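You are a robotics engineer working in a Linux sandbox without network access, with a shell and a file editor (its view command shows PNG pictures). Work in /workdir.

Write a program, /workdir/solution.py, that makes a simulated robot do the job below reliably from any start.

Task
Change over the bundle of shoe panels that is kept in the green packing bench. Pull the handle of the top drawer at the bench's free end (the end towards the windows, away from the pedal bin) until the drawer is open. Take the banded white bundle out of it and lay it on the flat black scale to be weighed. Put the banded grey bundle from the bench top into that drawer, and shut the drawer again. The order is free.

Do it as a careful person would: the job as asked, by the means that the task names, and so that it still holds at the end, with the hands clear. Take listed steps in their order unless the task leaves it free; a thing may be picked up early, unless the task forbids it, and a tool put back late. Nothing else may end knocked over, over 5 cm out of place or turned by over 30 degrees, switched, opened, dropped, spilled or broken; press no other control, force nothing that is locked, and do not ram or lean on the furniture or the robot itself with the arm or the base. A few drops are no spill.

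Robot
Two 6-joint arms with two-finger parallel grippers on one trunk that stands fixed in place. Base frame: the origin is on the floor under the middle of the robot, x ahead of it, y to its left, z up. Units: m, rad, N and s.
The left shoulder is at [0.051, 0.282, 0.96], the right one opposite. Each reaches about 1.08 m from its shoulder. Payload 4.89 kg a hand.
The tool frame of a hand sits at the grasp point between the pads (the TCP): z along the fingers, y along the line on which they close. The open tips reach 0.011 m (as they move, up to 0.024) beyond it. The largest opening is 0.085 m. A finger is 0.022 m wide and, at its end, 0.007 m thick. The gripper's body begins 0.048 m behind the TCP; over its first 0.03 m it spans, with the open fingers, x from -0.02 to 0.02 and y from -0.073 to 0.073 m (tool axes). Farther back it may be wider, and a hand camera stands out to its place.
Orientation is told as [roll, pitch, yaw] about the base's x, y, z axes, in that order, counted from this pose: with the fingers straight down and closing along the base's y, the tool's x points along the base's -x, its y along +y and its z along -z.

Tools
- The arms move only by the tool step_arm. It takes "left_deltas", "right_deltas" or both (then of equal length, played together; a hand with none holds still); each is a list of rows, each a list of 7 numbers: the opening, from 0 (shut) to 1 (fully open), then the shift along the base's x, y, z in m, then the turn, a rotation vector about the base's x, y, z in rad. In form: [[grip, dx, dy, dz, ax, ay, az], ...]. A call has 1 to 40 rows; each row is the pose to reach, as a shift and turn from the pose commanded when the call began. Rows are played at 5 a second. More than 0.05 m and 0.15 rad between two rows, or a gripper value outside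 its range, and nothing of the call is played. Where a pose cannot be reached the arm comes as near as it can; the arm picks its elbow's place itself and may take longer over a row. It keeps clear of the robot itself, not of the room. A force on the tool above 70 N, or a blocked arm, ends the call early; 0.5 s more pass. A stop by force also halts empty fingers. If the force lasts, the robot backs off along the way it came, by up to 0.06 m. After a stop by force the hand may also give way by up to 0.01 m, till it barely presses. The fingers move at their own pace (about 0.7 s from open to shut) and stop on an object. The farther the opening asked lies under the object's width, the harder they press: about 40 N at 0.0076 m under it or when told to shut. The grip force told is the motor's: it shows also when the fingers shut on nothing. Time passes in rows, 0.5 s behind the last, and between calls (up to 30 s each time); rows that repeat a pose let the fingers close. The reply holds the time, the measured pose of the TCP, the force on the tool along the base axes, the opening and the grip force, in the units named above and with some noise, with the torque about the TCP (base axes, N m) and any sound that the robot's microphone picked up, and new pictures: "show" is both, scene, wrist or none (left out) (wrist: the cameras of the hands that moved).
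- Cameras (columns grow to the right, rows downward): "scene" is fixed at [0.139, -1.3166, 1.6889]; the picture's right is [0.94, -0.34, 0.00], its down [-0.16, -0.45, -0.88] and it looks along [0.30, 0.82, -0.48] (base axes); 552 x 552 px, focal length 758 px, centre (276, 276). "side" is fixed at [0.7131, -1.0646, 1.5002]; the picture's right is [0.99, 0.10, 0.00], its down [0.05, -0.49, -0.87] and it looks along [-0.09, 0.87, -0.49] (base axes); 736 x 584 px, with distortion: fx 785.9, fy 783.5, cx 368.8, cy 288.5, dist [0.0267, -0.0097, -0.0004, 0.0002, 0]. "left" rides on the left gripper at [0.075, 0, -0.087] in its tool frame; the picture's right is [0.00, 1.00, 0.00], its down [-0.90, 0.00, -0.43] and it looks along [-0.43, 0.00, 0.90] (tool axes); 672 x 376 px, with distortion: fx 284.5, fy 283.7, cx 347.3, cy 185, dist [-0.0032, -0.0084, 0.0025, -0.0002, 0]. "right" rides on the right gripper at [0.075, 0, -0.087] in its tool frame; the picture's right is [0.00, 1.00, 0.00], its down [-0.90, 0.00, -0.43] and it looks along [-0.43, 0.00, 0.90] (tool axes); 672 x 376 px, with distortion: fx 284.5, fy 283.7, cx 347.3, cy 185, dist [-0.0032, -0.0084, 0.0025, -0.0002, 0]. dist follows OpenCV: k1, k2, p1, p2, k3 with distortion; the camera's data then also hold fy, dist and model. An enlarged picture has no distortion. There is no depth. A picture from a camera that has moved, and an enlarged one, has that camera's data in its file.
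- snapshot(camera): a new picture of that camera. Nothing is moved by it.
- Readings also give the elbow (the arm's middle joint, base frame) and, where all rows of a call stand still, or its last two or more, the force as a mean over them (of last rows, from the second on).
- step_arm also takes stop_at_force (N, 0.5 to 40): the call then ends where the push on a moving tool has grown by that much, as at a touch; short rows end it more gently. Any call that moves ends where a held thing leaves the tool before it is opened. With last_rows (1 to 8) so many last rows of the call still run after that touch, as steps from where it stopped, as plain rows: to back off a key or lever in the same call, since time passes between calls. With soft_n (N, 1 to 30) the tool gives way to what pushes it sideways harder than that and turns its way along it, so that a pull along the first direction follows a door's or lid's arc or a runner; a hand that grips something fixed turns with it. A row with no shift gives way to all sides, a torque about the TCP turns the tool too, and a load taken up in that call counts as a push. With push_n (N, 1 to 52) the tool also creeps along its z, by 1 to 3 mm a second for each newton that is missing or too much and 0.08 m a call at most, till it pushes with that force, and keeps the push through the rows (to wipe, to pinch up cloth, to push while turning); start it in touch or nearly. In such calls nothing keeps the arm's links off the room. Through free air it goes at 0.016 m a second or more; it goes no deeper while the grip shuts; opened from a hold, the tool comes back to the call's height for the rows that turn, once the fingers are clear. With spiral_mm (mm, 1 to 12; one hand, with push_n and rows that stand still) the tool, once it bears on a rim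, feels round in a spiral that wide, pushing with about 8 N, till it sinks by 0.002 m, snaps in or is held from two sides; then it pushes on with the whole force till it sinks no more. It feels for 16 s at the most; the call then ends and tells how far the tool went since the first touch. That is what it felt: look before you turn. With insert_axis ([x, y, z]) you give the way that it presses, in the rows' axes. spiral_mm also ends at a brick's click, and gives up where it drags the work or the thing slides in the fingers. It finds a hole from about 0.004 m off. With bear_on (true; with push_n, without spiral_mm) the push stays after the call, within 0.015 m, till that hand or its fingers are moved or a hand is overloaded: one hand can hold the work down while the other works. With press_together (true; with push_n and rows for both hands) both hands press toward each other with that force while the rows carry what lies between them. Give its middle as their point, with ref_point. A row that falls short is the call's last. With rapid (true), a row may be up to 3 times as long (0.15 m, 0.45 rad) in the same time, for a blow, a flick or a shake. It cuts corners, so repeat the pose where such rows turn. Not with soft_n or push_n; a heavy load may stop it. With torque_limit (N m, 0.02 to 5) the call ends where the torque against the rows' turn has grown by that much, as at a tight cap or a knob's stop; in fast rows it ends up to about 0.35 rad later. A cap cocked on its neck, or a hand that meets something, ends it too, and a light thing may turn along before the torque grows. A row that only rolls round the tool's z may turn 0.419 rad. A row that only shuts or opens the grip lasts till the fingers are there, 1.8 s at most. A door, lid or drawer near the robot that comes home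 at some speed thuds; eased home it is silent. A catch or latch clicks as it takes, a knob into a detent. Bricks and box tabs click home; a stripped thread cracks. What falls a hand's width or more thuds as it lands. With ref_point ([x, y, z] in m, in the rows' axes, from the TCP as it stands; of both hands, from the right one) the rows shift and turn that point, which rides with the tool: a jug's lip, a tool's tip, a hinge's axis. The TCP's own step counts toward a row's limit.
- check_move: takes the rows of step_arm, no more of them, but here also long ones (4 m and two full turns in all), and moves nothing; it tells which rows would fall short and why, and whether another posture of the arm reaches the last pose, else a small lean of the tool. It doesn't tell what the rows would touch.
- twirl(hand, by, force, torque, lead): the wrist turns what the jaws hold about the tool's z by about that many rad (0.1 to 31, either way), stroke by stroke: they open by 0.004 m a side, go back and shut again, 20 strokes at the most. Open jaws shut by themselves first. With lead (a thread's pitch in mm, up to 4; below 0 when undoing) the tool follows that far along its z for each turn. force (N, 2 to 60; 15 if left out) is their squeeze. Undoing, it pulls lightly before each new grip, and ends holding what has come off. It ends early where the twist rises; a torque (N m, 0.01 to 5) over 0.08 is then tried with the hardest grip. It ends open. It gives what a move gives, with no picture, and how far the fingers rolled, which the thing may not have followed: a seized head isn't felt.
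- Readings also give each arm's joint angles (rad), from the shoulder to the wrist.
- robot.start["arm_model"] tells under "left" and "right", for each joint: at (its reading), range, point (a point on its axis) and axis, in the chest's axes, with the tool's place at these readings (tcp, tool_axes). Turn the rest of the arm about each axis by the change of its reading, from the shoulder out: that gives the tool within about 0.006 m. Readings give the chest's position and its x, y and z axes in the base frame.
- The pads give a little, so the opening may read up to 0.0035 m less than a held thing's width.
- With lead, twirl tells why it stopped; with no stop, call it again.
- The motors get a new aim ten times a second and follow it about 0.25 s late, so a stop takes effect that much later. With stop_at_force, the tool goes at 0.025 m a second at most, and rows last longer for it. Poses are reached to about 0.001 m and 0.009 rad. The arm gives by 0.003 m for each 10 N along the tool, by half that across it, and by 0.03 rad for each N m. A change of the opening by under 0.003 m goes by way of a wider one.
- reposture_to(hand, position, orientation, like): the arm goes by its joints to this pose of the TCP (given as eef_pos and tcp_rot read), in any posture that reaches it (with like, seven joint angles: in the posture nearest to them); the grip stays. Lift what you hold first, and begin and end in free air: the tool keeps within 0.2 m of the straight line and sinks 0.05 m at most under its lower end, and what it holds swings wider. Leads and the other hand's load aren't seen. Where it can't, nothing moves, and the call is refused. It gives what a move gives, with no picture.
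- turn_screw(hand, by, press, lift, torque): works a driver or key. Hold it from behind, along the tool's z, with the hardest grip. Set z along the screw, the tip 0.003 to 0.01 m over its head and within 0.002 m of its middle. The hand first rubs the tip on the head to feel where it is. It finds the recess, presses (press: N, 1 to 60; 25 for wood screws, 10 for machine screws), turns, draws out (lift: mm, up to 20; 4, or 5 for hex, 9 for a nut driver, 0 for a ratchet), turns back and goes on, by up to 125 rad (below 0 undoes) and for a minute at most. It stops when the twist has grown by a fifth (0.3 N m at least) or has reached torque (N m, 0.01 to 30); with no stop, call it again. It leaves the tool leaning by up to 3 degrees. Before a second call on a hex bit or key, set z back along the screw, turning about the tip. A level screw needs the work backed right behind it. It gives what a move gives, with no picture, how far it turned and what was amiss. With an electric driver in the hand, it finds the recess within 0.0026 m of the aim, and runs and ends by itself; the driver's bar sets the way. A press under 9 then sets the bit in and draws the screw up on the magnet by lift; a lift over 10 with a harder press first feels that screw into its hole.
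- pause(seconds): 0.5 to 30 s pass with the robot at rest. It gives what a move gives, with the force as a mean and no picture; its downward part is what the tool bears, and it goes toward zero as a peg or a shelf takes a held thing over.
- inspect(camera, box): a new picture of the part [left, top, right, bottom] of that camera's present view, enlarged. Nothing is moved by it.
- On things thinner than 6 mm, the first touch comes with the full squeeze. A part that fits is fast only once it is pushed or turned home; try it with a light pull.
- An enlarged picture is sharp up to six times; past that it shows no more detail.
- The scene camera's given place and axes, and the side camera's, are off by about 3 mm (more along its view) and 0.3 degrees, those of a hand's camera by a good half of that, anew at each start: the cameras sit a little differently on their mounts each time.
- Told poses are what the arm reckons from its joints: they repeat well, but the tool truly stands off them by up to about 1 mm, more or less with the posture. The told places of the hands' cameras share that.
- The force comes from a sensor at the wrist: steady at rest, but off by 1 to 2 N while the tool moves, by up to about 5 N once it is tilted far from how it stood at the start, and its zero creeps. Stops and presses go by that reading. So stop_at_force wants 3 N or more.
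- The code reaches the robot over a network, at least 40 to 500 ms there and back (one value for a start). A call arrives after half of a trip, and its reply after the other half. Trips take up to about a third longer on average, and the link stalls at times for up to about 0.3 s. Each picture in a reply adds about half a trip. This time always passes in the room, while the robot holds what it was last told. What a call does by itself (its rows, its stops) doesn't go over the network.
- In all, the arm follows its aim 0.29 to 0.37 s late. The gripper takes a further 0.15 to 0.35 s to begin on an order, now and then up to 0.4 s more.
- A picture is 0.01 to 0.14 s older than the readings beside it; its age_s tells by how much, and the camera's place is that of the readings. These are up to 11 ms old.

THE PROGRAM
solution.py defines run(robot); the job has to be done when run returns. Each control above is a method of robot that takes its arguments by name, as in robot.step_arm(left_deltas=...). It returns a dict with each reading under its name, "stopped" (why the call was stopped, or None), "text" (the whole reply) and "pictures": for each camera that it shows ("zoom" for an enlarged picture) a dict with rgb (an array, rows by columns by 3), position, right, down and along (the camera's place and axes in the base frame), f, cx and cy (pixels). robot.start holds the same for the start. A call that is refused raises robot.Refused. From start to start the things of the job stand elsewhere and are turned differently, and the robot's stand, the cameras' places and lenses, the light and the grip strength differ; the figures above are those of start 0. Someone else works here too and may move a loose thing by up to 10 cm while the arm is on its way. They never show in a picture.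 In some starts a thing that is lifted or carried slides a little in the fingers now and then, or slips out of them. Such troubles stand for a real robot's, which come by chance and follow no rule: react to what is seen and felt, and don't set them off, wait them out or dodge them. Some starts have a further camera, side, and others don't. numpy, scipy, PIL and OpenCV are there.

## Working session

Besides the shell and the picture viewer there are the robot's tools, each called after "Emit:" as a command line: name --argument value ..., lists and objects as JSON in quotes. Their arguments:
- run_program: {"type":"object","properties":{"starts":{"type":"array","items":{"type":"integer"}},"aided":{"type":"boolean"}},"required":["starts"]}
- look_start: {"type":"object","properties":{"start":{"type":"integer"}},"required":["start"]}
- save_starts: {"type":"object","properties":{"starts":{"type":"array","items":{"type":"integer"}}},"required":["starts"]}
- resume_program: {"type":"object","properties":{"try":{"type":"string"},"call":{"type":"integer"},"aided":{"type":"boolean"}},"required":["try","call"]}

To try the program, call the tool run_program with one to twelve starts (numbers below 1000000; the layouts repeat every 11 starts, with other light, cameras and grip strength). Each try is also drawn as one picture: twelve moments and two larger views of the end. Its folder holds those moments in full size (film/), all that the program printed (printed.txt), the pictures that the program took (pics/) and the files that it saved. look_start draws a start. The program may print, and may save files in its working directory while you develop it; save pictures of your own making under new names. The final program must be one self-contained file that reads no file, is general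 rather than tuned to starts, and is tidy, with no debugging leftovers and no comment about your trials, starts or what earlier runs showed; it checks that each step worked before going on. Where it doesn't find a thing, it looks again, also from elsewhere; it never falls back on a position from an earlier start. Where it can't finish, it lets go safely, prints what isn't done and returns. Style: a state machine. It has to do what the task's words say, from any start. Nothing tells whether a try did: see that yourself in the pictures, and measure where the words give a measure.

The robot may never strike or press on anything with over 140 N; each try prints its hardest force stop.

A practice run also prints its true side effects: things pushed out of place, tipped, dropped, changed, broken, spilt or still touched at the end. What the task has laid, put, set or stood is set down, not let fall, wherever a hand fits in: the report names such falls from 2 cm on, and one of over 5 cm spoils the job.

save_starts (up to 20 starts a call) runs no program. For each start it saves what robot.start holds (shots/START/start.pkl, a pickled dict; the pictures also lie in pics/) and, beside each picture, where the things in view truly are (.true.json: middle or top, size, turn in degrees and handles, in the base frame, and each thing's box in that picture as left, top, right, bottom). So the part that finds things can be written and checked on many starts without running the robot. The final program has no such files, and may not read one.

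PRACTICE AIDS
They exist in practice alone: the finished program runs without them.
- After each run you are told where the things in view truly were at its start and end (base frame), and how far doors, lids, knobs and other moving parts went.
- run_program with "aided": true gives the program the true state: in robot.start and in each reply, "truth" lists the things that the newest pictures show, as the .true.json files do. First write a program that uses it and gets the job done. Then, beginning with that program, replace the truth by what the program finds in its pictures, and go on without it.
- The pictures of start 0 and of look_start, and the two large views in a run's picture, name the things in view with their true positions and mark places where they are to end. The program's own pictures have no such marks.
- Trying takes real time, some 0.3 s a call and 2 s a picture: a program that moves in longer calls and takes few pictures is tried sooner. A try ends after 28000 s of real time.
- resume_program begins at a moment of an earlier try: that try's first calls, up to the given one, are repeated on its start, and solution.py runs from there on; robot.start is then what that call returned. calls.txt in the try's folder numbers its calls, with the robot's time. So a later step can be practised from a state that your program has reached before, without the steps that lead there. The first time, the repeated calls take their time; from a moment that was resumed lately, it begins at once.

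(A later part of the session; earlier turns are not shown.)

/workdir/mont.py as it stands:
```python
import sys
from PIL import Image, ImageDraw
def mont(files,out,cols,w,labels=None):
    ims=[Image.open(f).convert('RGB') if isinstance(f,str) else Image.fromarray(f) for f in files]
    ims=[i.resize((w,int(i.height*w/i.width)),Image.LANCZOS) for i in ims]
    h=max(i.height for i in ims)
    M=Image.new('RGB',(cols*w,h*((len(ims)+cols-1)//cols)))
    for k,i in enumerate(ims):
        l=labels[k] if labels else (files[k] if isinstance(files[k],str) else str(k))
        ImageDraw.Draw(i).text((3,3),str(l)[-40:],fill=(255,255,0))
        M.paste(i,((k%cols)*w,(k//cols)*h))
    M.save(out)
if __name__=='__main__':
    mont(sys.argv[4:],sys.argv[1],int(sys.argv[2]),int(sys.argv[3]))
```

View /workdir/v/sc.png

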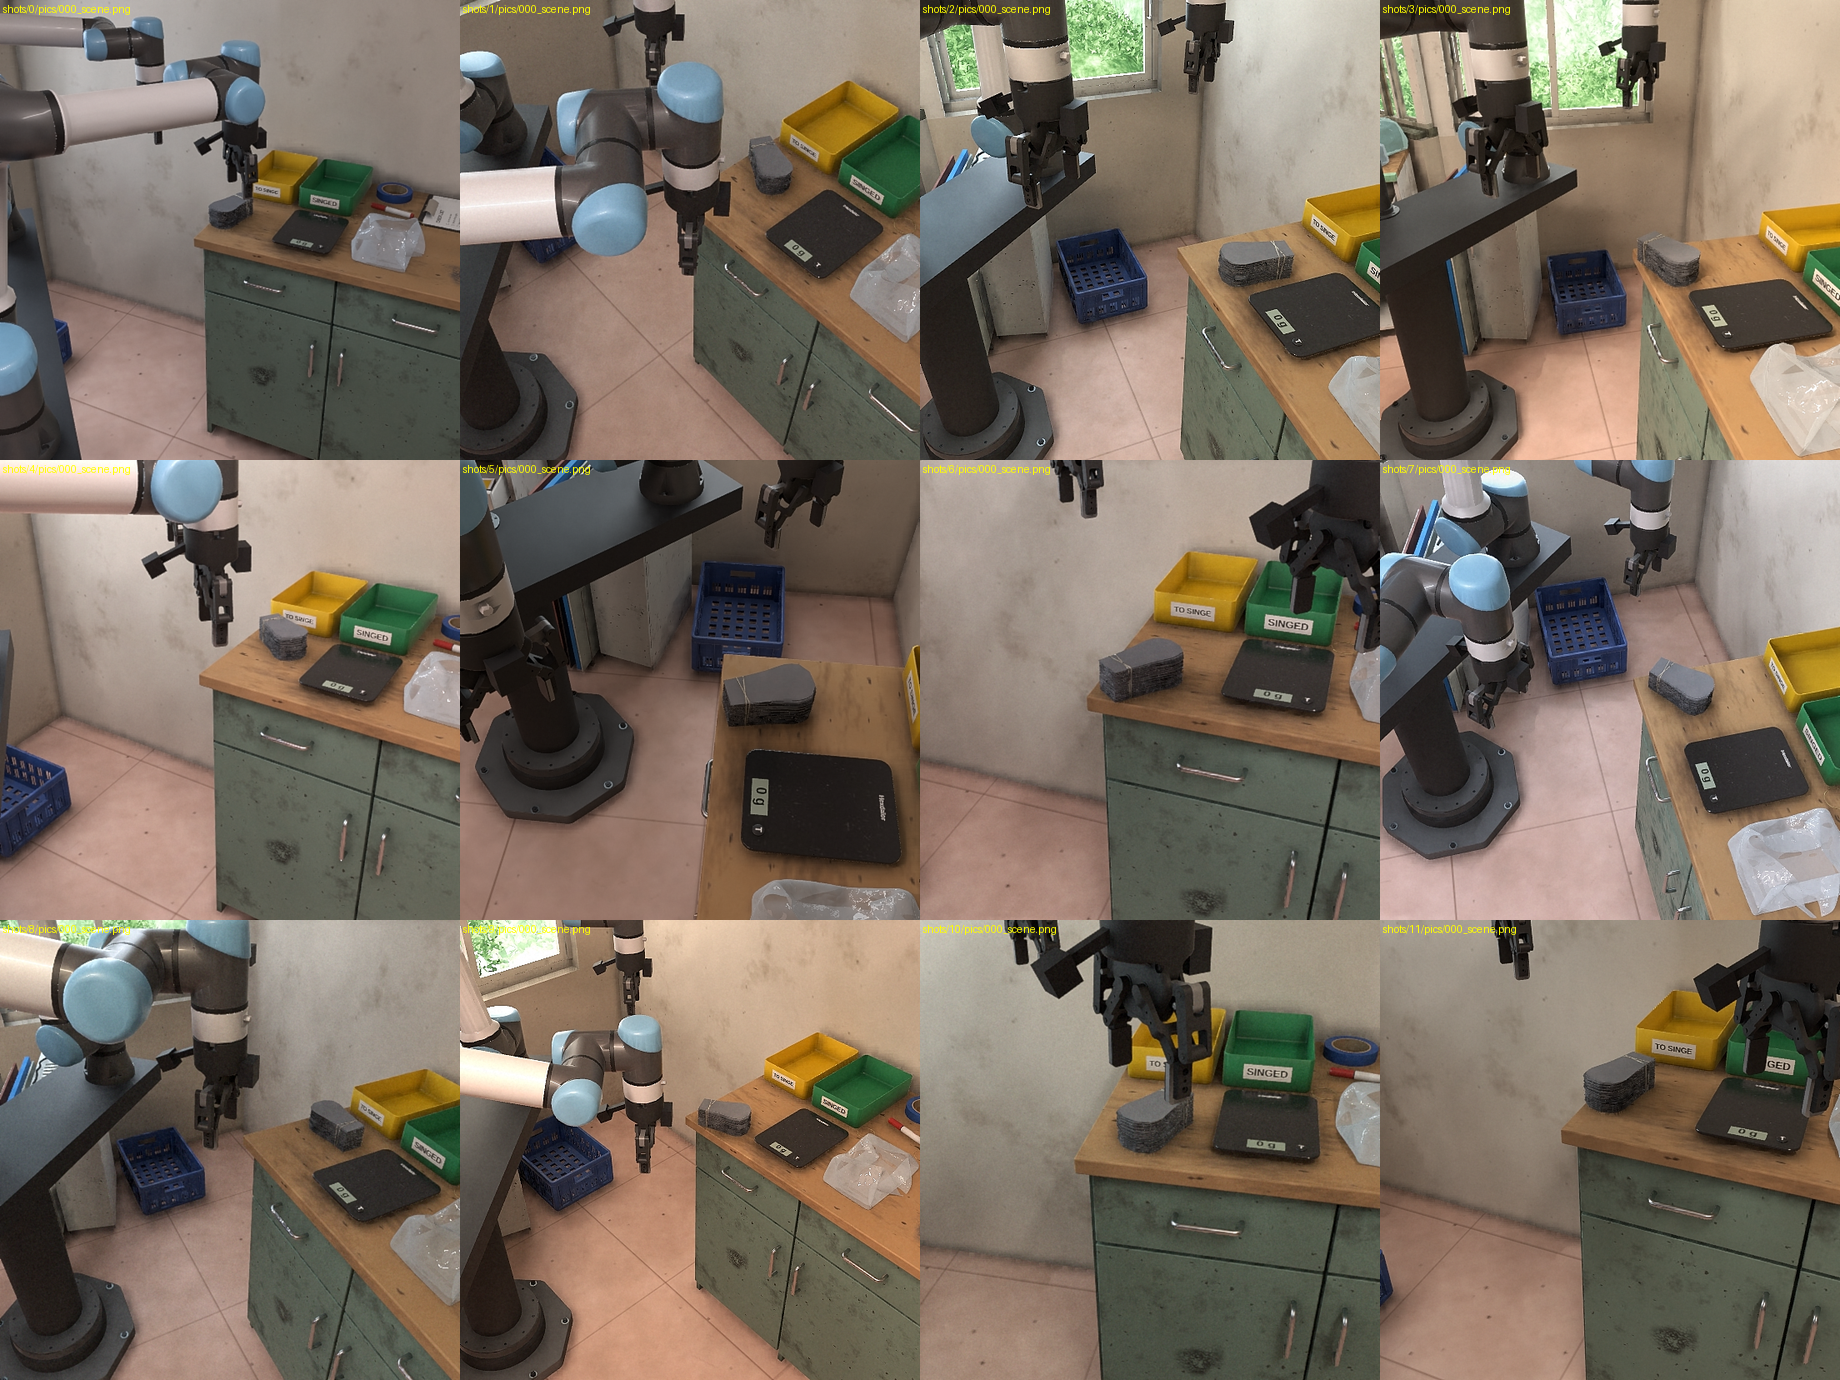

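View /workdir/v/sd.png

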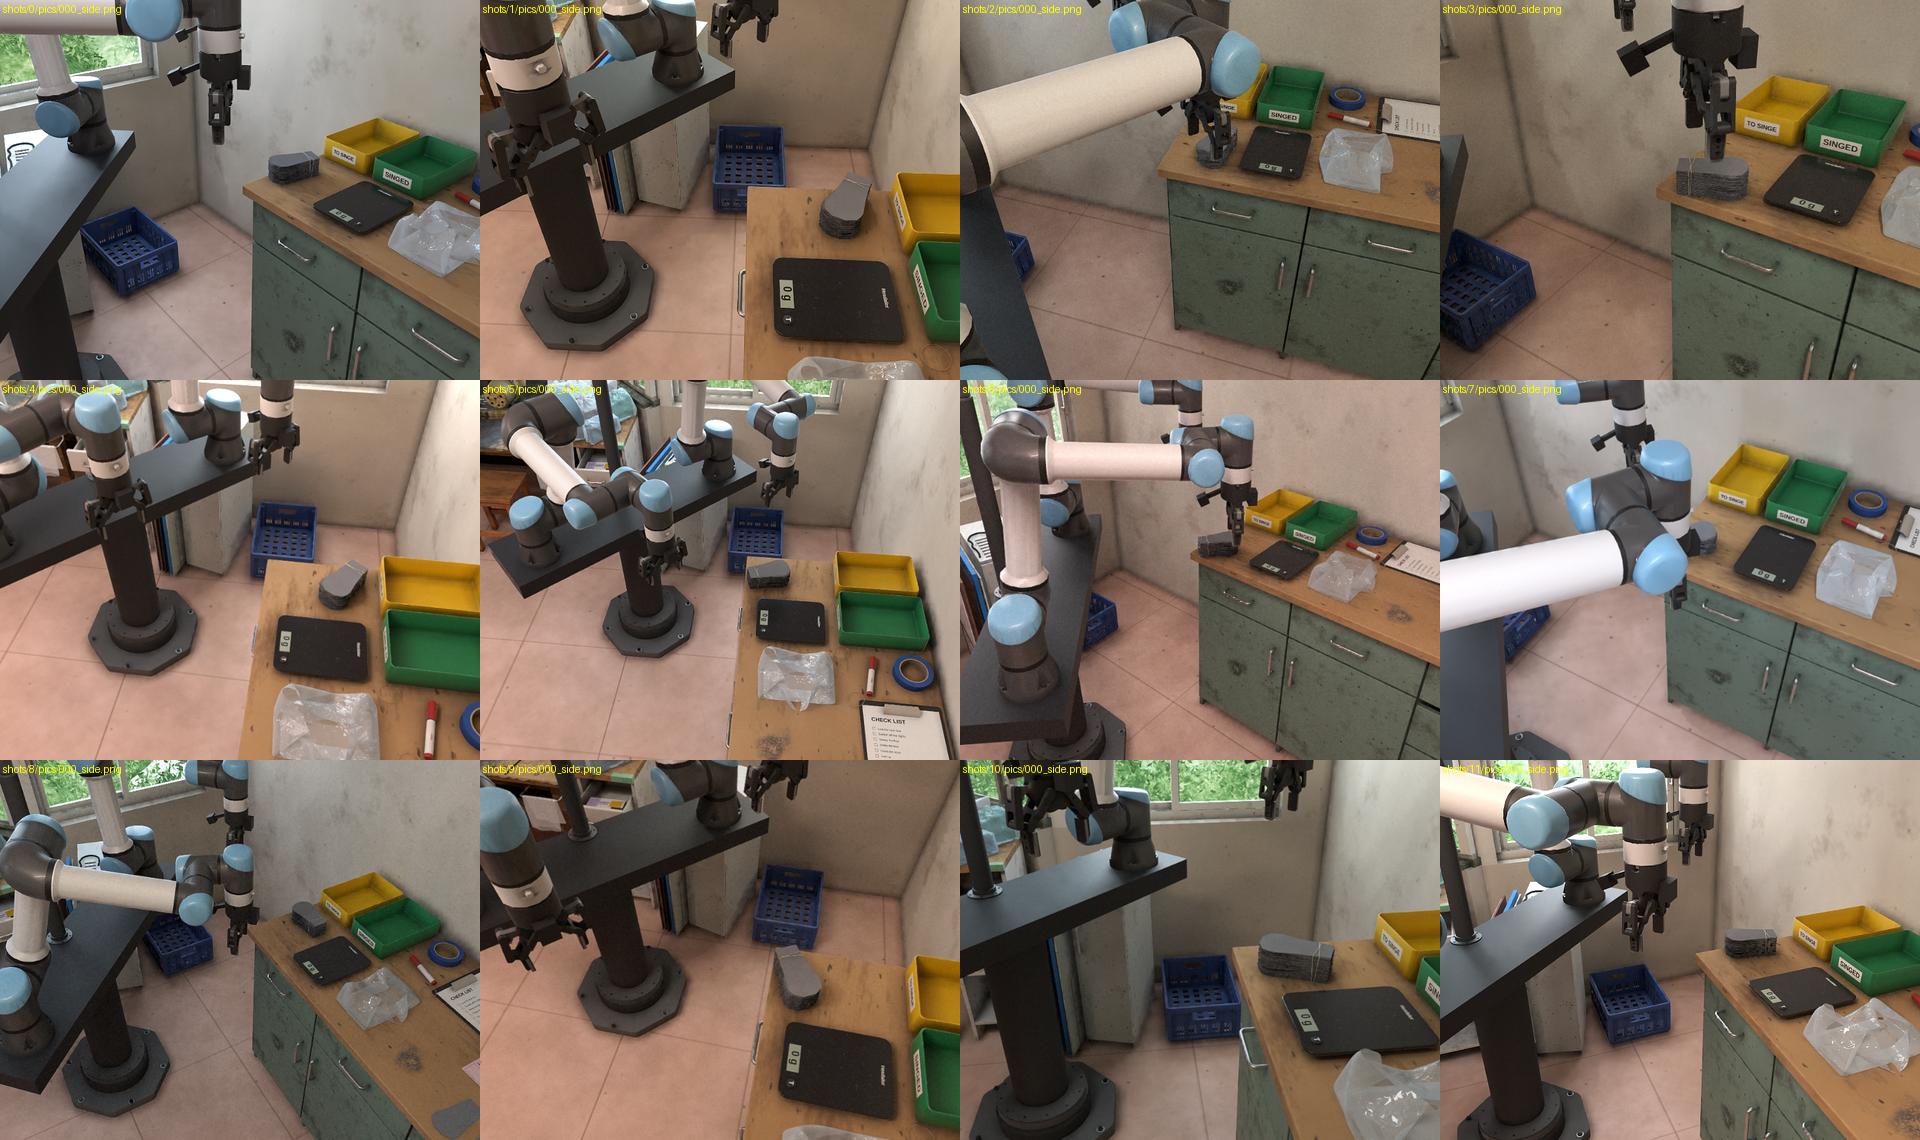

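View /workdir/v/l.png

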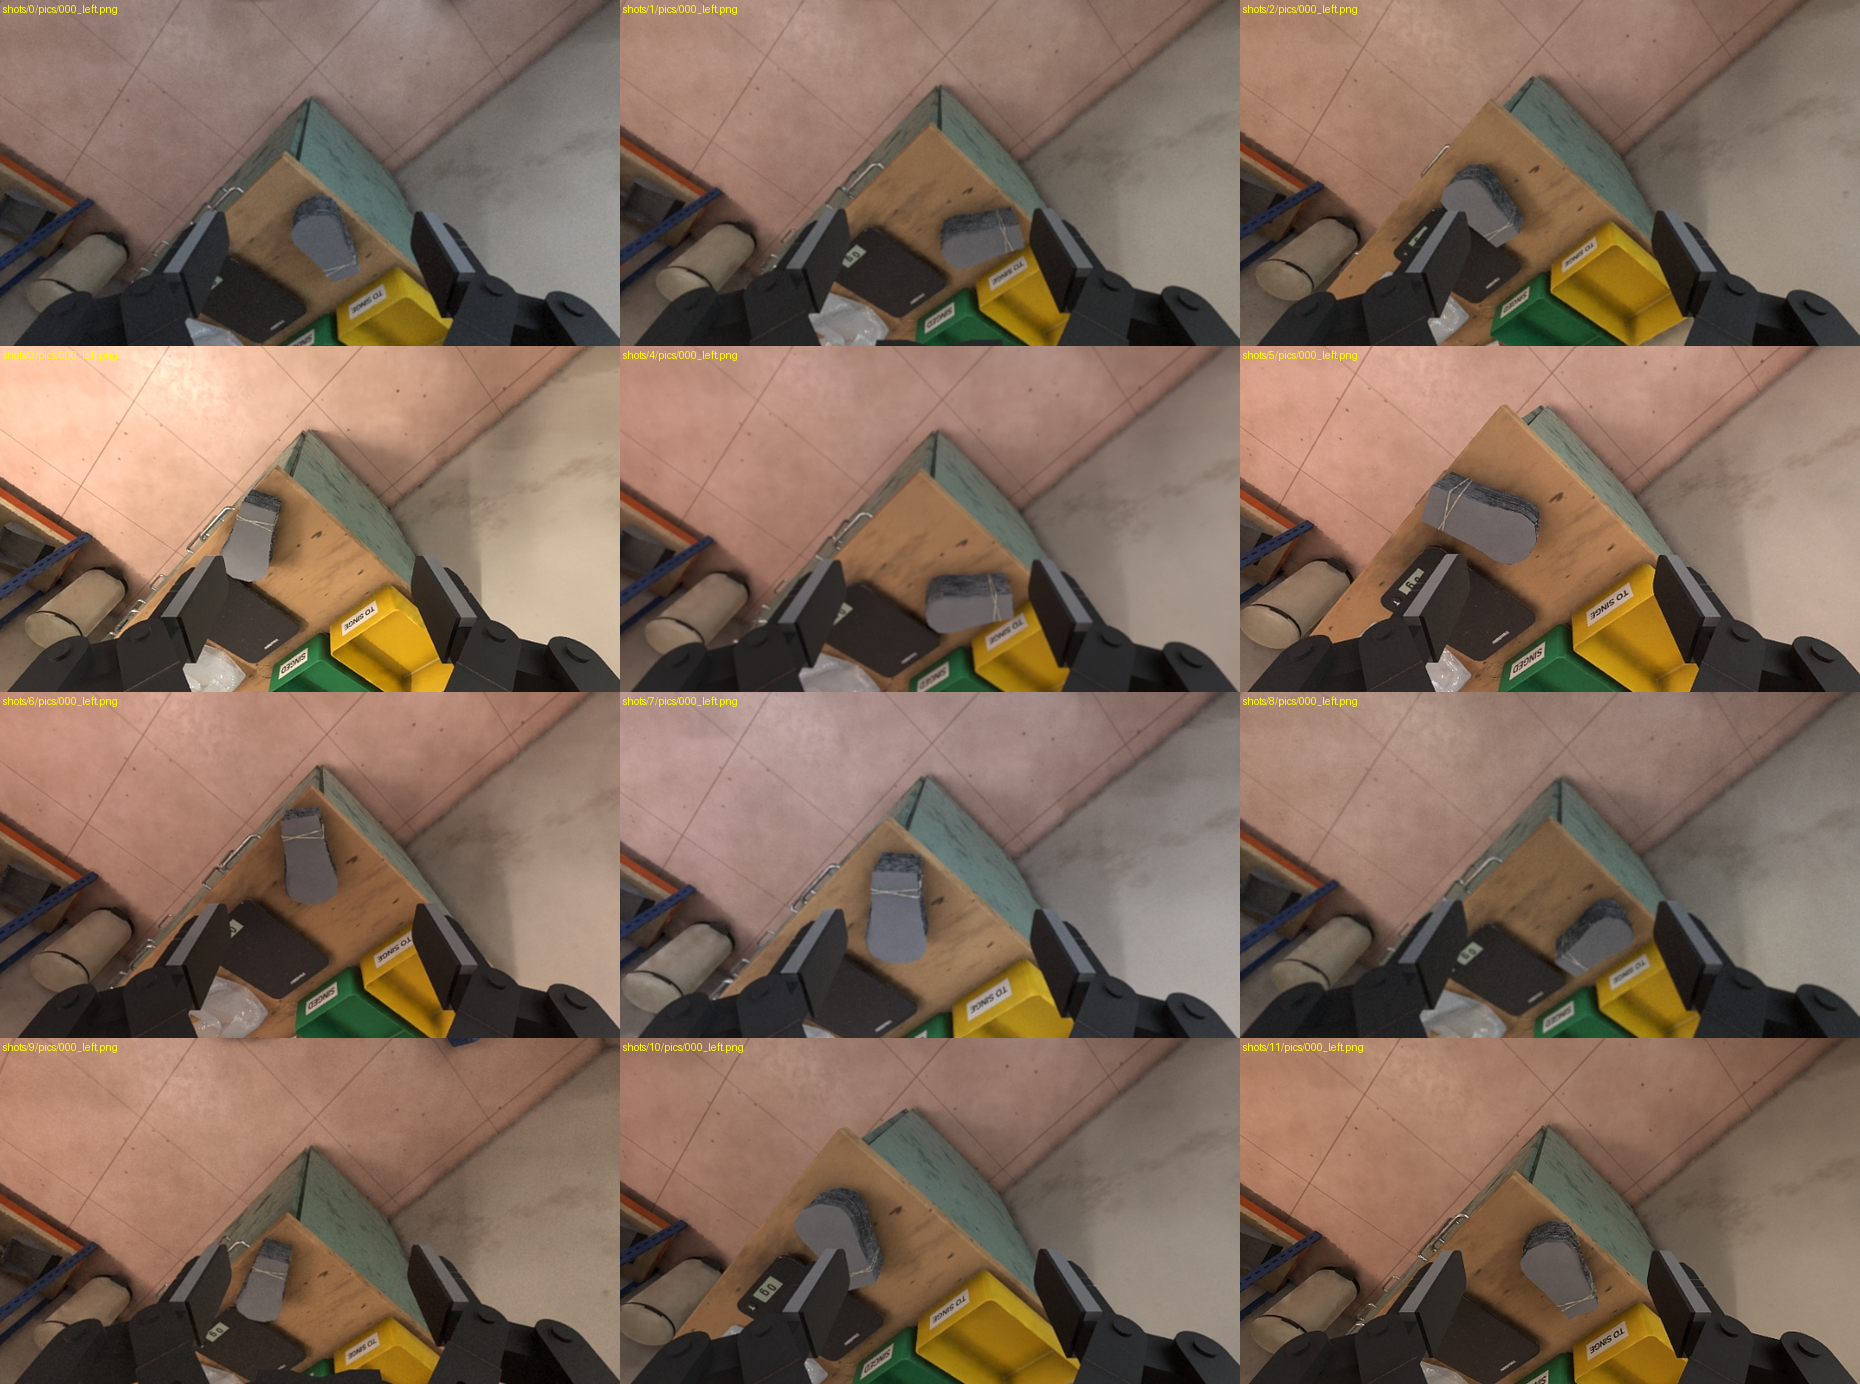

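```bash
cd /workdir; cat > dev.py <<'E'
import pickle,json,glob,numpy as np,cv2,os
from PIL import Image
from mont import mont
def loadpic(png):
    d=json.load(open(png[:-4]+'.json'))
    p={k:(np.array(v,float) if isinstance(v,list) else v) for k,v in d.items()}
    p['rgb']=np.array(Image.open(png).convert('RGB'))
    return p
def truth(s):
    T={}
    for f in glob.glob(f'shots/{s}/pics/*.true.json'):
        for t in json.load(open(f))['things']: T[t['name']]=t
    return T
def start(s): return pickle.load(open(f'shots/{s}/start.pkl','rb'))
def project(p,P):
    d=np.asarray(P,float)-p['position']
    z=d@p['along'];x=d@p['right']/z;y=d@p['down']/z
    if 'dist' in p:
        k1,k2,p1,p2,k3=p['dist'];r=x*x+y*y;g=1+k1*r+k2*r*r+k3*r**3
        x,y=x*g+2*p1*x*y+p2*(r+2*x*x),y*g+p1*(r+2*y*y)+2*p2*x*y
    return np.stack([p['f']*x+p['cx'],p.get('fy',p['f'])*y+p['cy']],-1)
def plane(p,o,a,b,ra,rb,res):
    A,B=np.meshgrid(np.arange(ra[0],ra[1],res),np.arange(rb[0],rb[1],res))
    uv=project(p,np.array(o)+A[...,None]*np.array(a)+B[...,None]*np.array(b)).astype(np.float32)
    return cv2.remap(p['rgb'],uv[...,0]-.5,uv[...,1]-.5,cv2.INTER_CUBIC)
E
cat > t1.py <<'E'
from dev import *
s2=2**-.5
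ims=[]
for s,c in [(5,'scene'),(5,'left'),(1,'side'),(7,'left')]:
    p=start(s)['pictures'][c];T=truth(s);h=np.array(T['left top drawer']['handles'][0])
    im=plane(p,[h[0],h[1],.8],[s2,-s2,0],[-s2,-s2,0],(-.3,.25),(-.5,.1),.001)
    for k in range(0,600,50):
        cv2.line(im,(k,0),(k,600),(0,255,255) if k==300 else (120,120,255),1);cv2.line(im,(0,k),(600,k),(0,255,255) if k==500 else (120,120,255),1)
    ims.append(im)
for s,c in [(6,'scene'),(10,'scene')]:
    p=start(s)['pictures'][c];T=truth(s);h=np.array(T['left top drawer']['handles'][0])
    im=plane(p,h,[s2,-s2,0],[0,0,-1],(-.3,.25),(-.3,.3),.001)
    for k in range(0,600,50):
        cv2.line(im,(k,0),(k,600),(0,255,255) if k==300 else (120,120,255),1);cv2.line(im,(0,k),(200,k),(0,255,255) if k==300 else (120,120,255),1)
    ims.append(im)
mont(ims,'v/a.png',3,550)
E
python3 t1.py
```

```text
(no output)
```

View /workdir/v/a.png

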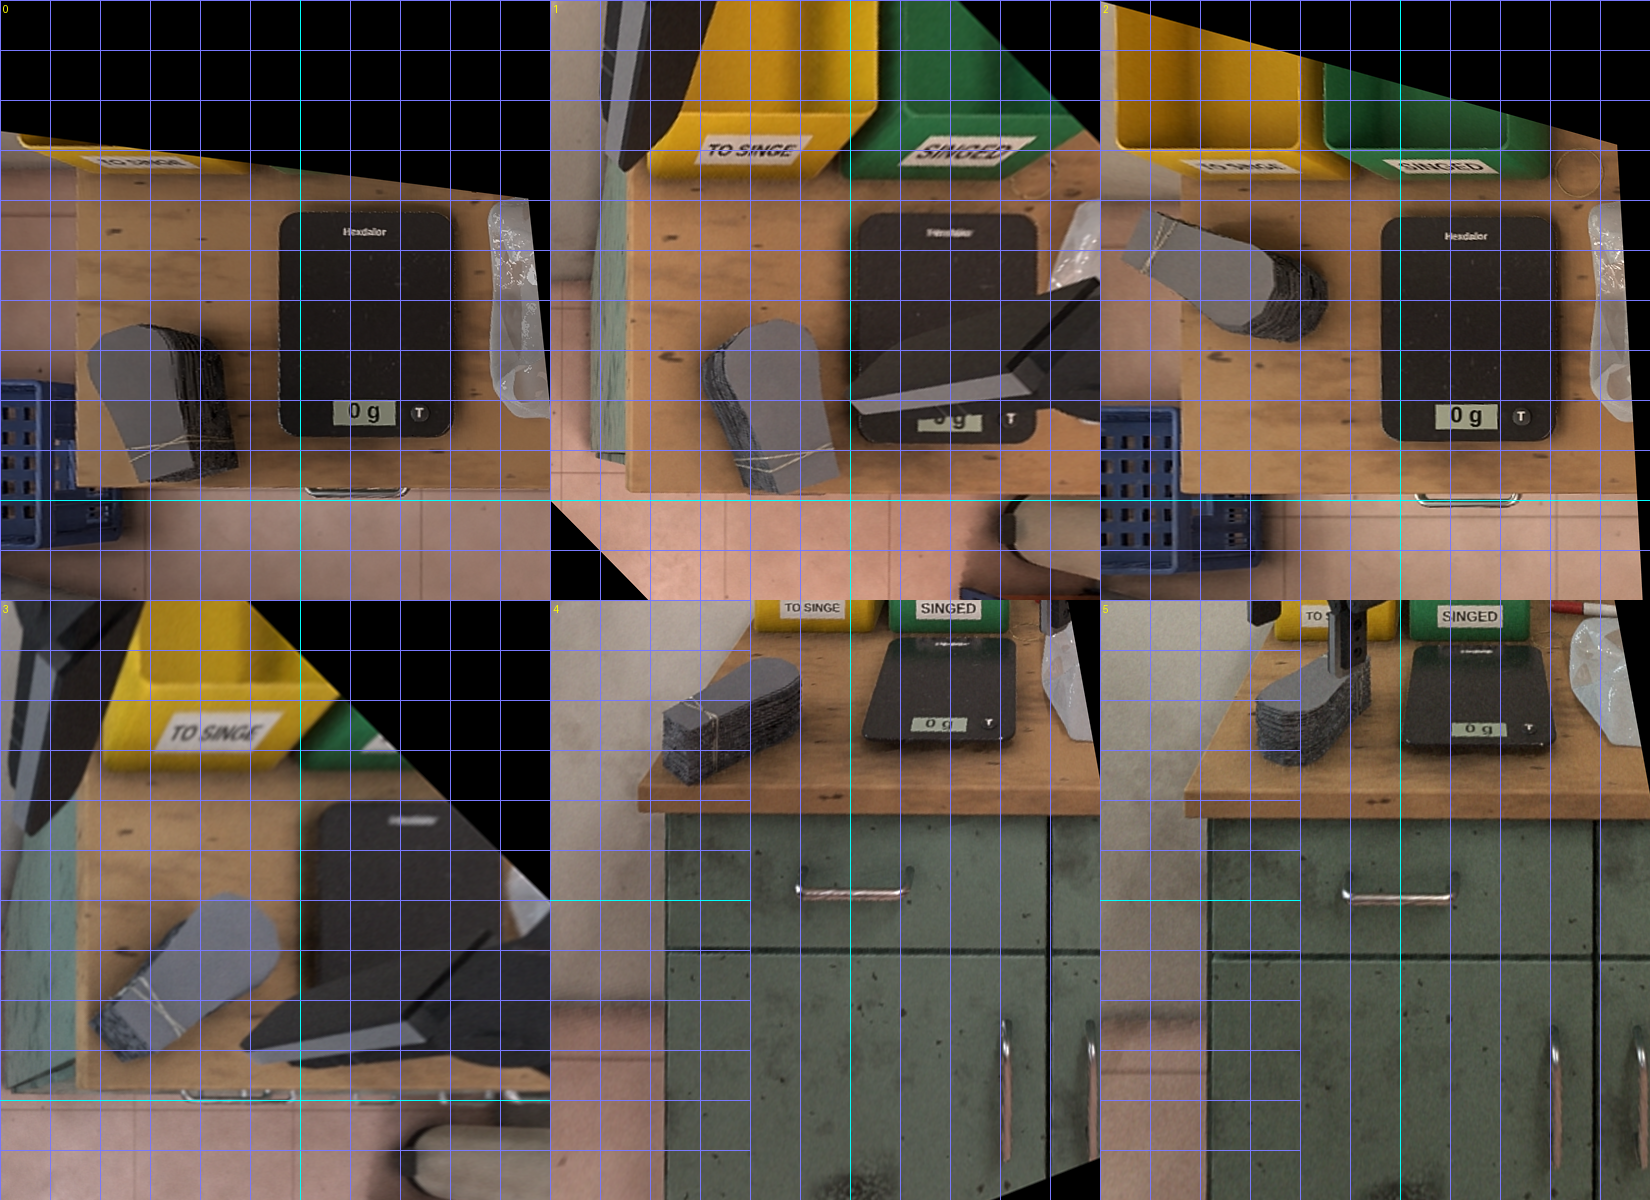

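```bash
cd /workdir; cat > base.py <<'E'
import numpy as np, pickle
from scipy.spatial.transform import Rotation as Rot
R0=np.diag([-1.,1,-1]);UP=np.array([0,0,1.])
def frame(z,x):
    z=np.array(z,float);z/=np.linalg.norm(z);x=np.array(x,float);x=x-z*(x@z);x/=np.linalg.norm(x)
    return np.stack([x,np.cross(z,x),z],1)
def down(heading,lean=0):
    h=np.array([np.cos(heading),np.sin(heading),0])
    return frame(h*np.sin(lean)-UP*np.cos(lean),-h*np.cos(lean)-UP*np.sin(lean))
class B:
    def __init__(s,robot):
        s.r=robot;s.last=dict(robot.start);s.g={'left':1.,'right':1.};s.pics=[]
    def pose(s,h):
        return np.array(s.last[h+'_eef_pos']),Rot.from_euler('xyz',s.last[h+'_tcp_rot']).as_matrix()@R0
    def rows(s,h,p,R,g,step):
        p0,Ra=s.pose(h);p=p0 if p is None else p;R=Ra if R is None else R
        d=np.array(p)-p0;w=Rot.from_matrix(R@Ra.T).as_rotvec()
        n=int(max(1,np.ceil(np.linalg.norm(d)/step),np.ceil(np.linalg.norm(w)/.13)))
        return [[g,*(d*k/n),*(w*k/n)] for k in range(1,n+1)]
    def go(s,h,p=None,R=None,g=None,step=.04,**kw):
        if g is not None:s.g[h]=g
        rows=np.array(s.rows(h,p,R,s.g[h],step)).tolist()
        r=s.r.step_arm(**{h+'_deltas':rows},**kw);s.last.update(r)
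        print('GO',h,None if p is None else np.round(p,3),'->',r[h+'_eef_pos'],r[h+'_wrist_force'],r[h+'_width'],r[h+'_joint angles'],r['stopped'],r['clock'])
        return r
    def snap(s,c,tag):
        r=s.r.snapshot(camera=c);s.pics.append((tag,r['pictures'][c],r.get('truth')))
        pickle.dump(s.pics,open('pics.pkl','wb'));return r
E
cat base.py > solution.py; cat >> solution.py <<'E'
def run(robot):
    b=B(robot);T={t['name']:t for t in robot.start['truth']}
    H=np.array(T['left top drawer']['handles'][0]);n=np.array([-1,-1,0])/2**.5;t=np.array([1,-1,0])/2**.5
    a=np.radians(25)
    for sg in(1,-1):
        R=frame(-n*np.cos(a)-UP*np.sin(a),sg*UP)
        for d in(0,.33,.4):
            rows=b.rows('right',H+n*d,R,1.,.05)
            r=robot.check_move(right_deltas=np.array(rows).tolist());print(sg,d,r)
    b.go('left',H+n*.0-t*.2+UP*.40,down(0,.4));b.snap('left','a')
    R=frame(-n*np.cos(a)-UP*np.sin(a),-UP)
    b.go('right',H+n*.15+UP*.2,R);b.snap('right','h0')
    b.go('right',H+n*.15,R);b.snap('right','h1')
    b.go('right',H+n*.06,R,.5);b.snap('right','h2')
    r=b.go('right',H,R,.5,stop_at_force=8);print(r)
    r=b.go('right',g=0);print(r['text']);b.snap('right','h3');b.snap('side','s')
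    r=b.go('right',H+n*.29,step=.02,soft_n=10);print(r['text'])
    r=b.go('right',H+n*.34,step=.005,stop_at_force=8);print(r['text'])
    b.snap('side','s');b.snap('scene','s')
    b.go('left',H+n*.12-t*.05+UP*.25,down(-.785,.2));r=b.snap('left','d');print(r)
    b.go('left',H+n*.0-t*.2+UP*.40,down(0,.4))
    r=b.go('right',H+n*.03,step=.02,soft_n=10);print(r['text'])
    r=b.go('right',H-n*.01,step=.005,stop_at_force=8);print(r['text'])
    b.go('right',g=.5);b.go('right',H+n*.1)
E
```

```text
(no output)
```

Emit:
run_program --starts '[0]' --aided true

```text
start 0: the program crashed; ended at 17 s after 20 calls; force stops 0; side effects: none; picture: runs/002_start0/film.png
truly, at the start (base frame, m): left top drawer middle [0.866, 0.173, 0.664], slid to 0.0 (shut 0.0, open 0.33); kitchen scale pan top [0.918, 0.112, 0.818], turned -45.0 degrees; banded grey bundle middle [0.721, 0.27, 0.829], turned 116.0 degrees
truly, at the end (base frame, m): left top drawer middle [0.866, 0.173, 0.664], slid to 0.0 (shut 0.0, open 0.33); kitchen scale pan top [0.918, 0.112, 0.818], turned -45.0 degrees; banded grey bundle middle [0.721, 0.27, 0.829], turned 116.0 degrees; kitchen scale tare button middle [0.883, -0.001, 0.819], slid to -0.0 (shut 0.0, open 0.002); kitchen scale middle [0.905, 0.099, 0.809], turned -45.0 degrees; left cupboard door middle [0.757, 0.063, 0.341], turned to 0.0 degrees (shut 0.0, open 105.0); open plastic bag middle [1.068, -0.04, 0.824]; rubber band middle [1.088, 0.141, 0.801]
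truly, parts that move: left top drawer slides from 0 (shut) to 330 (open) mm: 0 at the start, 0 to 0.3 on the way, 0 at the end; kitchen scale tare button slides from 0 (shut) to 2 (open) mm: -0 at the start, -0 to -0 on the way, -0 at the end; left cupboard door turns from 0 (shut) to 105 (open) degrees: 0 at the start, 0 to 0 on the way, 0 at the end
.02]
left_width: 0.0851
left_finger_force: 0.0
left_joint angles: [0.237, 0.016, 0.0, 1.817, 2.222, 1.663, 0.222]
left_elbow: [0.0649, 0.4119, 1.385]
right_eef_pos: [0.7097, 0.0134, 0.6959]
right_tcp_rot: [0.007, -1.123, 0.775]
right_wrist_force: [-0.3, -8.8, -2.4]
right_mean force: [-0.26, -6.92, -5.23]
right_moment: [-0.02, 0.31, 0.04]
right_width: 0.0
right_finger_force: 29.6
right_joint angles: [0.276, 1.255, 0.0, 1.627, 3.953, 1.119, -0.232]
right_elbow: [0.4471, -0.303, 1.0919]
right joints allow a turn about the tool's z of: [3.142, -2.793]
chest position: [0.0002, -0.0002, 0.9601]
chest axes: [[1.0, 0.0, -0.0002], [0.0, 1.0, 0.0001], [0.0002, -0.0001, 1.0]]
GO right [ 0.524 -0.169  0.698] -> [0.7042, 0.0098, 0.7011] [0.4, -1.5, 0.6] 0.0 [0.271, 1.246, 0.0, 1.651, 3.978, 1.11, -0.234] stopped in row 3 (right hand): the held thing left the tool; the commanded pose is now the measured one 16.5
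clock: 16.5
left_eef_pos: [0.5866, 0.1763, 1.0982]
left_tcp_rot: [0.0, -0.4, 0.002]
left_wrist_force: [-1.5, -0.3, 0.5]
left_moment: [0.02, -0.2, 0.0]
left_width: 0.0851
left_finger_force: 0.1
left_joint angles: [0.239, 0.016, 0.0, 1.817, 2.222, 1.663, 0.222]
left_elbow: [0.065, 0.4108, 1.3848]
right_eef_pos: [0.7042, 0.0098, 0.7011]
right_tcp_rot: [-0.002, -1.136, 0.787]
right_wrist_force: [0.4, -1.5, 0.6]
right_moment: [0.12, 0.14, 0.14]
right_width: 0.0
right_finger_force: 32.6
right_joint angles: [0.271, 1.246, 0.0, 1.651, 3.978, 1.11, -0.234]
right_elbow: [0.4459, -0.3062, 1.095]
right joints allow a turn about the tool's z of: [3.142, -2.793]
chest position: [-0.0001, -0.0004, 0.9601]
chest axes: [[1.0, -0.0002, 0.0], [0.0002, 1.0, 0.0003], [0.0, -0.0003, 1.0]]
stopped in row 3 (right hand): the held thing left the tool; the commanded pose is now the measured one
Traceback (most recent call last):
  File "solution.py", line 46, in run
    r=b.go('right',H+n*.34,step=.005,stop_at_force=8);print(r['text'])
  File "solution.py", line 23, in go
    r=s.r.step_arm(**{h+'_deltas':rows},**kw);s.last.update(r)
Refused: the rows must be a list of 1 to 40 entries
```

```bash
cd /workdir; ls runs/002_start0 runs/002_start0/*/; cut -c1-900 runs/002_start0/printed.txt | head -16; cat > show.py <<'E'
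from dev import *
import sys
P=pickle.load(open(sys.argv[1]+'/pics.pkl','rb'))
print([(i,p[0]) for i,p in enumerate(P)])
if len(sys.argv)>4: P=[P[int(i)] for i in sys.argv[4:]]
mont([p[1]['rgb'] for p in P],'v/a.png',int(sys.argv[2]),int(sys.argv[3]),[p[0] for p in P])
E
python3 show.py runs/002_start0 3 560
```

```text
runs/002_start0:
calls.txt
film
film.png
pics
pics.pkl
printed.txt
solution.py

runs/002_start0/film/:
00_0s.png
01_0s.png
02_6s.png
03_6s.png
04_6s.png
05_6s.png
06_13s.png
07_13s.png
08_13s.png
09_13s.png
10_17s.png
11_17s.png

runs/002_start0/pics/:
000_left.json
000_left.png
000_right.json
000_right.png
000_scene.json
000_scene.png
000_side.json
000_side.png
008_left.json
008_left.png
011_right.json
011_right.png
013_right.json
013_right.png
015_right.json
015_right.png
019_right.json
019_right.png
020_side.json
020_side.png
1 0 {'stopped': None, 'text': 'every row is in reach', 'every row is in reach': '', 'truth': [{'name': 'left top drawer', 'centre': [0.866, 0.173, 0.664], 'handles': [[0.729, 0.036, 0.698]], 'moves': 'slides', 'axis': [-0.71, -0.71, 0.0], 'now': 0.0, 'shut_open': [0.0, 0.33]}, {'name': 'kitchen scale pan', 'top': [0.918, 0.112, 0.818], 'size': [0.146, 0.14], 'yaw': -45.0}, {'name': 'banded grey bundle', 'centre': [0.721, 0.27, 0.829], 'size': [0.076, 0.141, 0.058], 'yaw': 116.0, 'tilt': 0, 'foot_top_z': [0.8, 0.858]}], 'pictures': {}}
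1 0.33 {'stopped': None, 'text': 'every row is in reach', 'every row is in reach': '', 'truth': [{'name': 'left top drawer', 'centre': [0.866, 0.173, 0.664], 'handles': [[0.729, 0.036, 0.698]], 'moves': 'slides', 'axis': [-0.71, -0.71, 0.0], 'now': 0.0, 'shut_open': [0.0, 0.33]}, {'name': 'kitchen scale pan', 'top': [0.918, 0.112, 0.818], 'size': [0.146, 0.14], 'yaw': -45.0}, {'name': 'banded grey bundle', 'centre': [0.721, 0.27, 0.829], 'size': [0.076, 0.141, 0.058], 'yaw': 116.0, 'tilt': 0, 'foot_top_z': [0.8, 0.858]}], 'pictures': {}}
1 0.4 {'stopped': None, 'text': "right hand would fall short: row 18, 19, 20 (row 18: the arm would meet the robot's body; short by 0.023 m and 0.122 rad; no clear posture reaches the last pose from here; it does with the tool turned by [0.192, -0.192, 0.0] rad about the base axes)", 'right hand would fall short': "row 18, 19, 20 (row 18: the arm would meet the robot's body; short by 0.023 m and 0.122 rad; no clear posture reaches the last pose from here; it does with the tool turned by [0.192, -0.192, 0.0] rad about the base axes)", 'truth': [{'name': 'left top drawer', 'centre': [0.866, 0.173, 0.664], 'handles': [[0.729, 0.036, 0.698]], 'moves': 'slides', 'axis': [-0.71, -0.71, 0.0], 'now': 0.0, 'shut_open': [0.0, 0.33]}, {'name': 'kitchen scale pan', 'top': [0.918, 0.112, 0.818], 'size': [0.146, 0.14], 'yaw': -45.0}, {'name': 'banded grey bundle', 'centre': [0.721, 0.27, 0.829], 'size
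-1 0 {'stopped': None, 'text': 'every row is in reach', 'every row is in reach': '', 'truth': [{'name': 'left top drawer', 'centre': [0.866, 0.173, 0.664], 'handles': [[0.729, 0.036, 0.698]], 'moves': 'slides', 'axis': [-0.71, -0.71, 0.0], 'now': 0.0, 'shut_open': [0.0, 0.33]}, {'name': 'kitchen scale pan', 'top': [0.918, 0.112, 0.818], 'size': [0.146, 0.14], 'yaw': -45.0}, {'name': 'banded grey bundle', 'centre': [0.721, 0.27, 0.829], 'size': [0.076, 0.141, 0.058], 'yaw': 116.0, 'tilt': 0, 'foot_top_z': [0.8, 0.858]}], 'pictures': {}}
-1 0.33 {'stopped': None, 'text': 'every row is in reach', 'every row is in reach': '', 'truth': [{'name': 'left top drawer', 'centre': [0.866, 0.173, 0.664], 'handles': [[0.729, 0.036, 0.698]], 'moves': 'slides', 'axis': [-0.71, -0.71, 0.0], 'now': 0.0, 'shut_open': [0.0, 0.33]}, {'name': 'kitchen scale pan', 'top': [0.918, 0.112, 0.818], 'size': [0.146, 0.14], 'yaw': -45.0}, {'name': 'banded grey bundle', 'centre': [0.721, 0.27, 0.829], 'size': [0.076, 0.141, 0.058], 'yaw': 116.0, 'tilt': 0, 'foot_top_z': [0.8, 0.858]}], 'pictures': {}}
-1 0.4 {'stopped': None, 'text': "right hand would fall short: row 9, 10, 11 (row 9: the arm would meet the robot's body; short by 0.013 m and 0.035 rad; no clear posture reaches the last pose from here; it does with the tool turned by [-0.07, -0.07, -0.244] rad about the base axes)", 'right hand would fall short': "row 9, 10, 11 (row 9: the arm would meet the robot's body; short by 0.013 m and 0.035 rad; no clear posture reaches the last pose from here; it does with the tool turned by [-0.07, -0.07, -0.244] rad about the base axes)", 'truth': [{'name': 'left top drawer', 'centre': [0.866, 0.173, 0.664], 'handles': [[0.729, 0.036, 0.698]], 'moves': 'slides', 'axis': [-0.71, -0.71, 0.0], 'now': 0.0, 'shut_open':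 [0.0, 0.33]}, {'name': 'kitchen scale pan', 'top': [0.918, 0.112, 0.818], 'size': [0.146, 0.14], 'yaw': -45.0}, {'name': 'banded grey bundle', 'centre': [0.721, 0.27, 0.829], 'siz
GO left [0.588 0.177 1.098] -> [0.5872, 0.178, 1.0982] [-1.5, 0.8, 0.5] 0.0851 [0.236, 0.016, 0.0, 1.815, 2.217, 1.663, 0.222] None 2.6
GO right [ 0.623 -0.07   0.898] -> [0.6228, -0.0703, 0.8979] [0.2, -1.8, 0.8] 0.0851 [0.147, 0.684, 0.0, 2.168, 3.896, 1.004, -0.304] None 6.0
GO right [ 0.623 -0.07   0.698] -> [0.6227, -0.0701, 0.6977] [0.3, -1.2, 0.7] 0.0851 [0.143, 1.222, 0.0, 1.965, 4.231, 0.993, -0.307] None 8.0
GO right [ 0.687 -0.006  0.698] -> [0.6867, -0.0059, 0.6984] [0.3, -1.2, 0.8] 0.0424 [0.25, 1.241, 0.0, 1.717, 4.037, 1.091, -0.241] None 10.4
GO right [0.729 0.036 0.698] -> [0.7094, 0.0164, 0.6943] [0.5, -0.9, -6.6] 0.0424 [0.279, 1.264, 0.0, 1.618, 3.958, 1.115, -0.225] stopped in row 2 (right hand): the force on the tool changed by as much as was asked; the commanded pose now lies on the row's line, as far along as the tool got 13.1
{'stopped': "stopped in row 2 (right hand): the force on the tool changed by as much as was asked; the commanded pose now lies on the row's line, as far along as the tool got", 'text': "clock: 13.1\nleft_eef_pos: [0.587, 0.1771, 1.0981]\nleft_tcp_rot: [0.0, -0.398, 0.002]\nleft_wrist_force: [-1.8, 0.2, 0.1]\nleft_moment: [-0.02, -0.25, -0.02]\nleft_width: 0.0851\nleft_finger_force: 0.1\nleft_joint angles: [0.237, 0.016, 0.0, 1.817, 2.222, 1.663, 0.222]\nleft_elbow: [0.0649, 0.4119, 1.385]\nright_eef_pos: [0.7094, 0.0164, 0.6943]\nright_tcp_rot: [0.017, -1.129, 0.768]\nright_wrist_force: [0.5, -0.9, -6.6]\nright_moment: [0.14, 0.41, 0.21]\nright_width: 0.0424\nright_finger_force: 0.1\nright_joint angles: [0.279, 1.264, 0.0, 1.618, 3.958, 1.115, -0.225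]\nright_elbow: [0.448, -0.3019, 1.0891]\nright joints allow a turn about the tool's z of: [3.142, -2.793]\nchest position: [0.0002, -0.0001
GO right None -> [0.7097, 0.0134, 0.6959] [-0.3, -8.8, -2.4] 0.0 [0.276, 1.255, 0.0, 1.627, 3.953, 1.119, -0.232] None 14.9
clock: 14.9
left_eef_pos: [0.5871, 0.1769, 1.0982]
left_tcp_rot: [0.0, -0.398, 0.002]
[(0, 'a'), (1, 'h0'), (2, 'h1'), (3, 'h2'), (4, 'h3'), (5, 's')]
```

View /workdir/v/a.png

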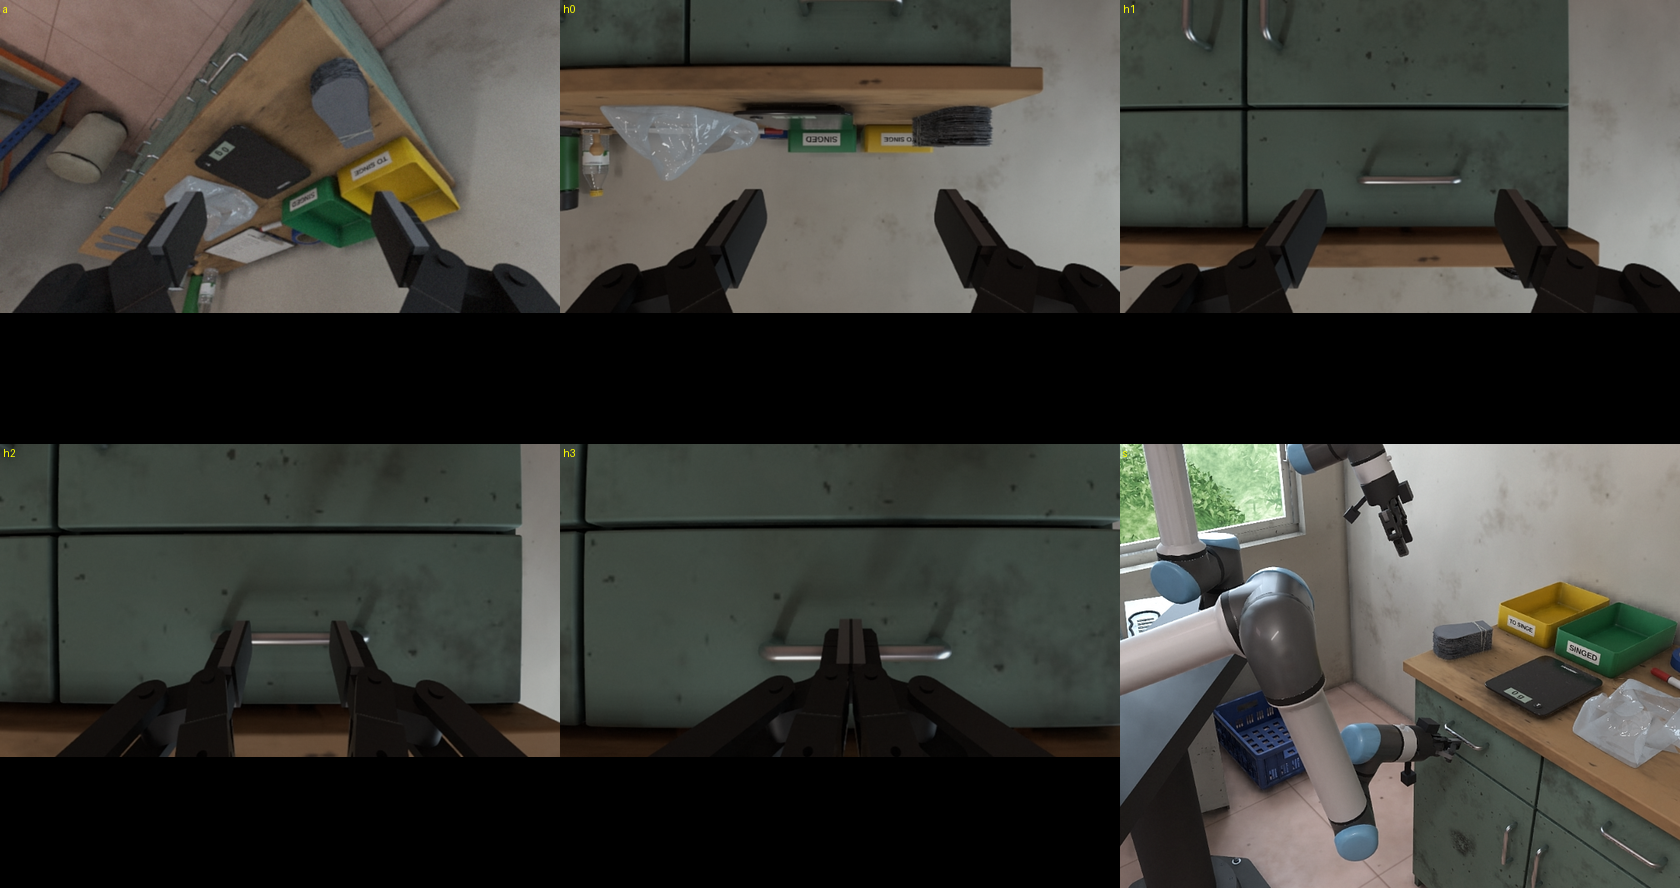

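```bash
cd /workdir; cat base.py > solution.py; cat >> solution.py <<'E'
def run(robot):
    b=B(robot);T={t['name']:t for t in robot.start['truth']}
    H=np.array(T['left top drawer']['handles'][0]);n=np.array([-1,-1,0])/2**.5;t=np.array([1,-1,0])/2**.5
    for a in np.radians([30,38,45]):
      for sg in(1,-1):
        R=frame(-n*np.cos(a)-UP*np.sin(a),sg*t)
        for d in(0,.33,.38):
            rows=b.rows('right',H+n*d,R,1.,.05)
            r=robot.check_move(right_deltas=np.array(rows).tolist());print(round(a,2),sg,d,r['text'][:130])
    b.go('left',H+n*.0-t*.2+UP*.40,down(0,.4));b.snap('left','a')
    a=np.radians(38)
    R=frame(-n*np.cos(a)-UP*np.sin(a),-t)
    b.go('right',H+n*.15+UP*.15,R);b.snap('right','h0')
    b.go('right',H-R[:,2]*.1,R);b.snap('right','h1')
    b.go('right',H-R[:,2]*.05,R,.5);b.snap('right','h2')
    r=b.go('right',H,R,.5,stop_at_force=8)
    r=b.go('right',g=0);b.snap('right','h3');b.snap('side','s')
    r=b.go('right',H+n*.29,step=.02,soft_n=10)
    r=b.go('right',H+n*.34,step=.01,stop_at_force=8)
    b.snap('side','s');b.snap('scene','s');b.snap('right','o')
    b.go('left',H+n*.12-t*.05+UP*.25,down(-.785,.2));r=b.snap('left','d');print(r['truth'])
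    b.go('left',H+n*.0-t*.2+UP*.40,down(0,.4))
    r=b.go('right',H+n*.03,step=.02,soft_n=10)
    r=b.go('right',H-n*.01,step=.01,stop_at_force=8);print(r['text'][-300:])
    b.go('right',g=.5);b.go('right',H-R[:,2]*.1)
E
```

```text
(no output)
```

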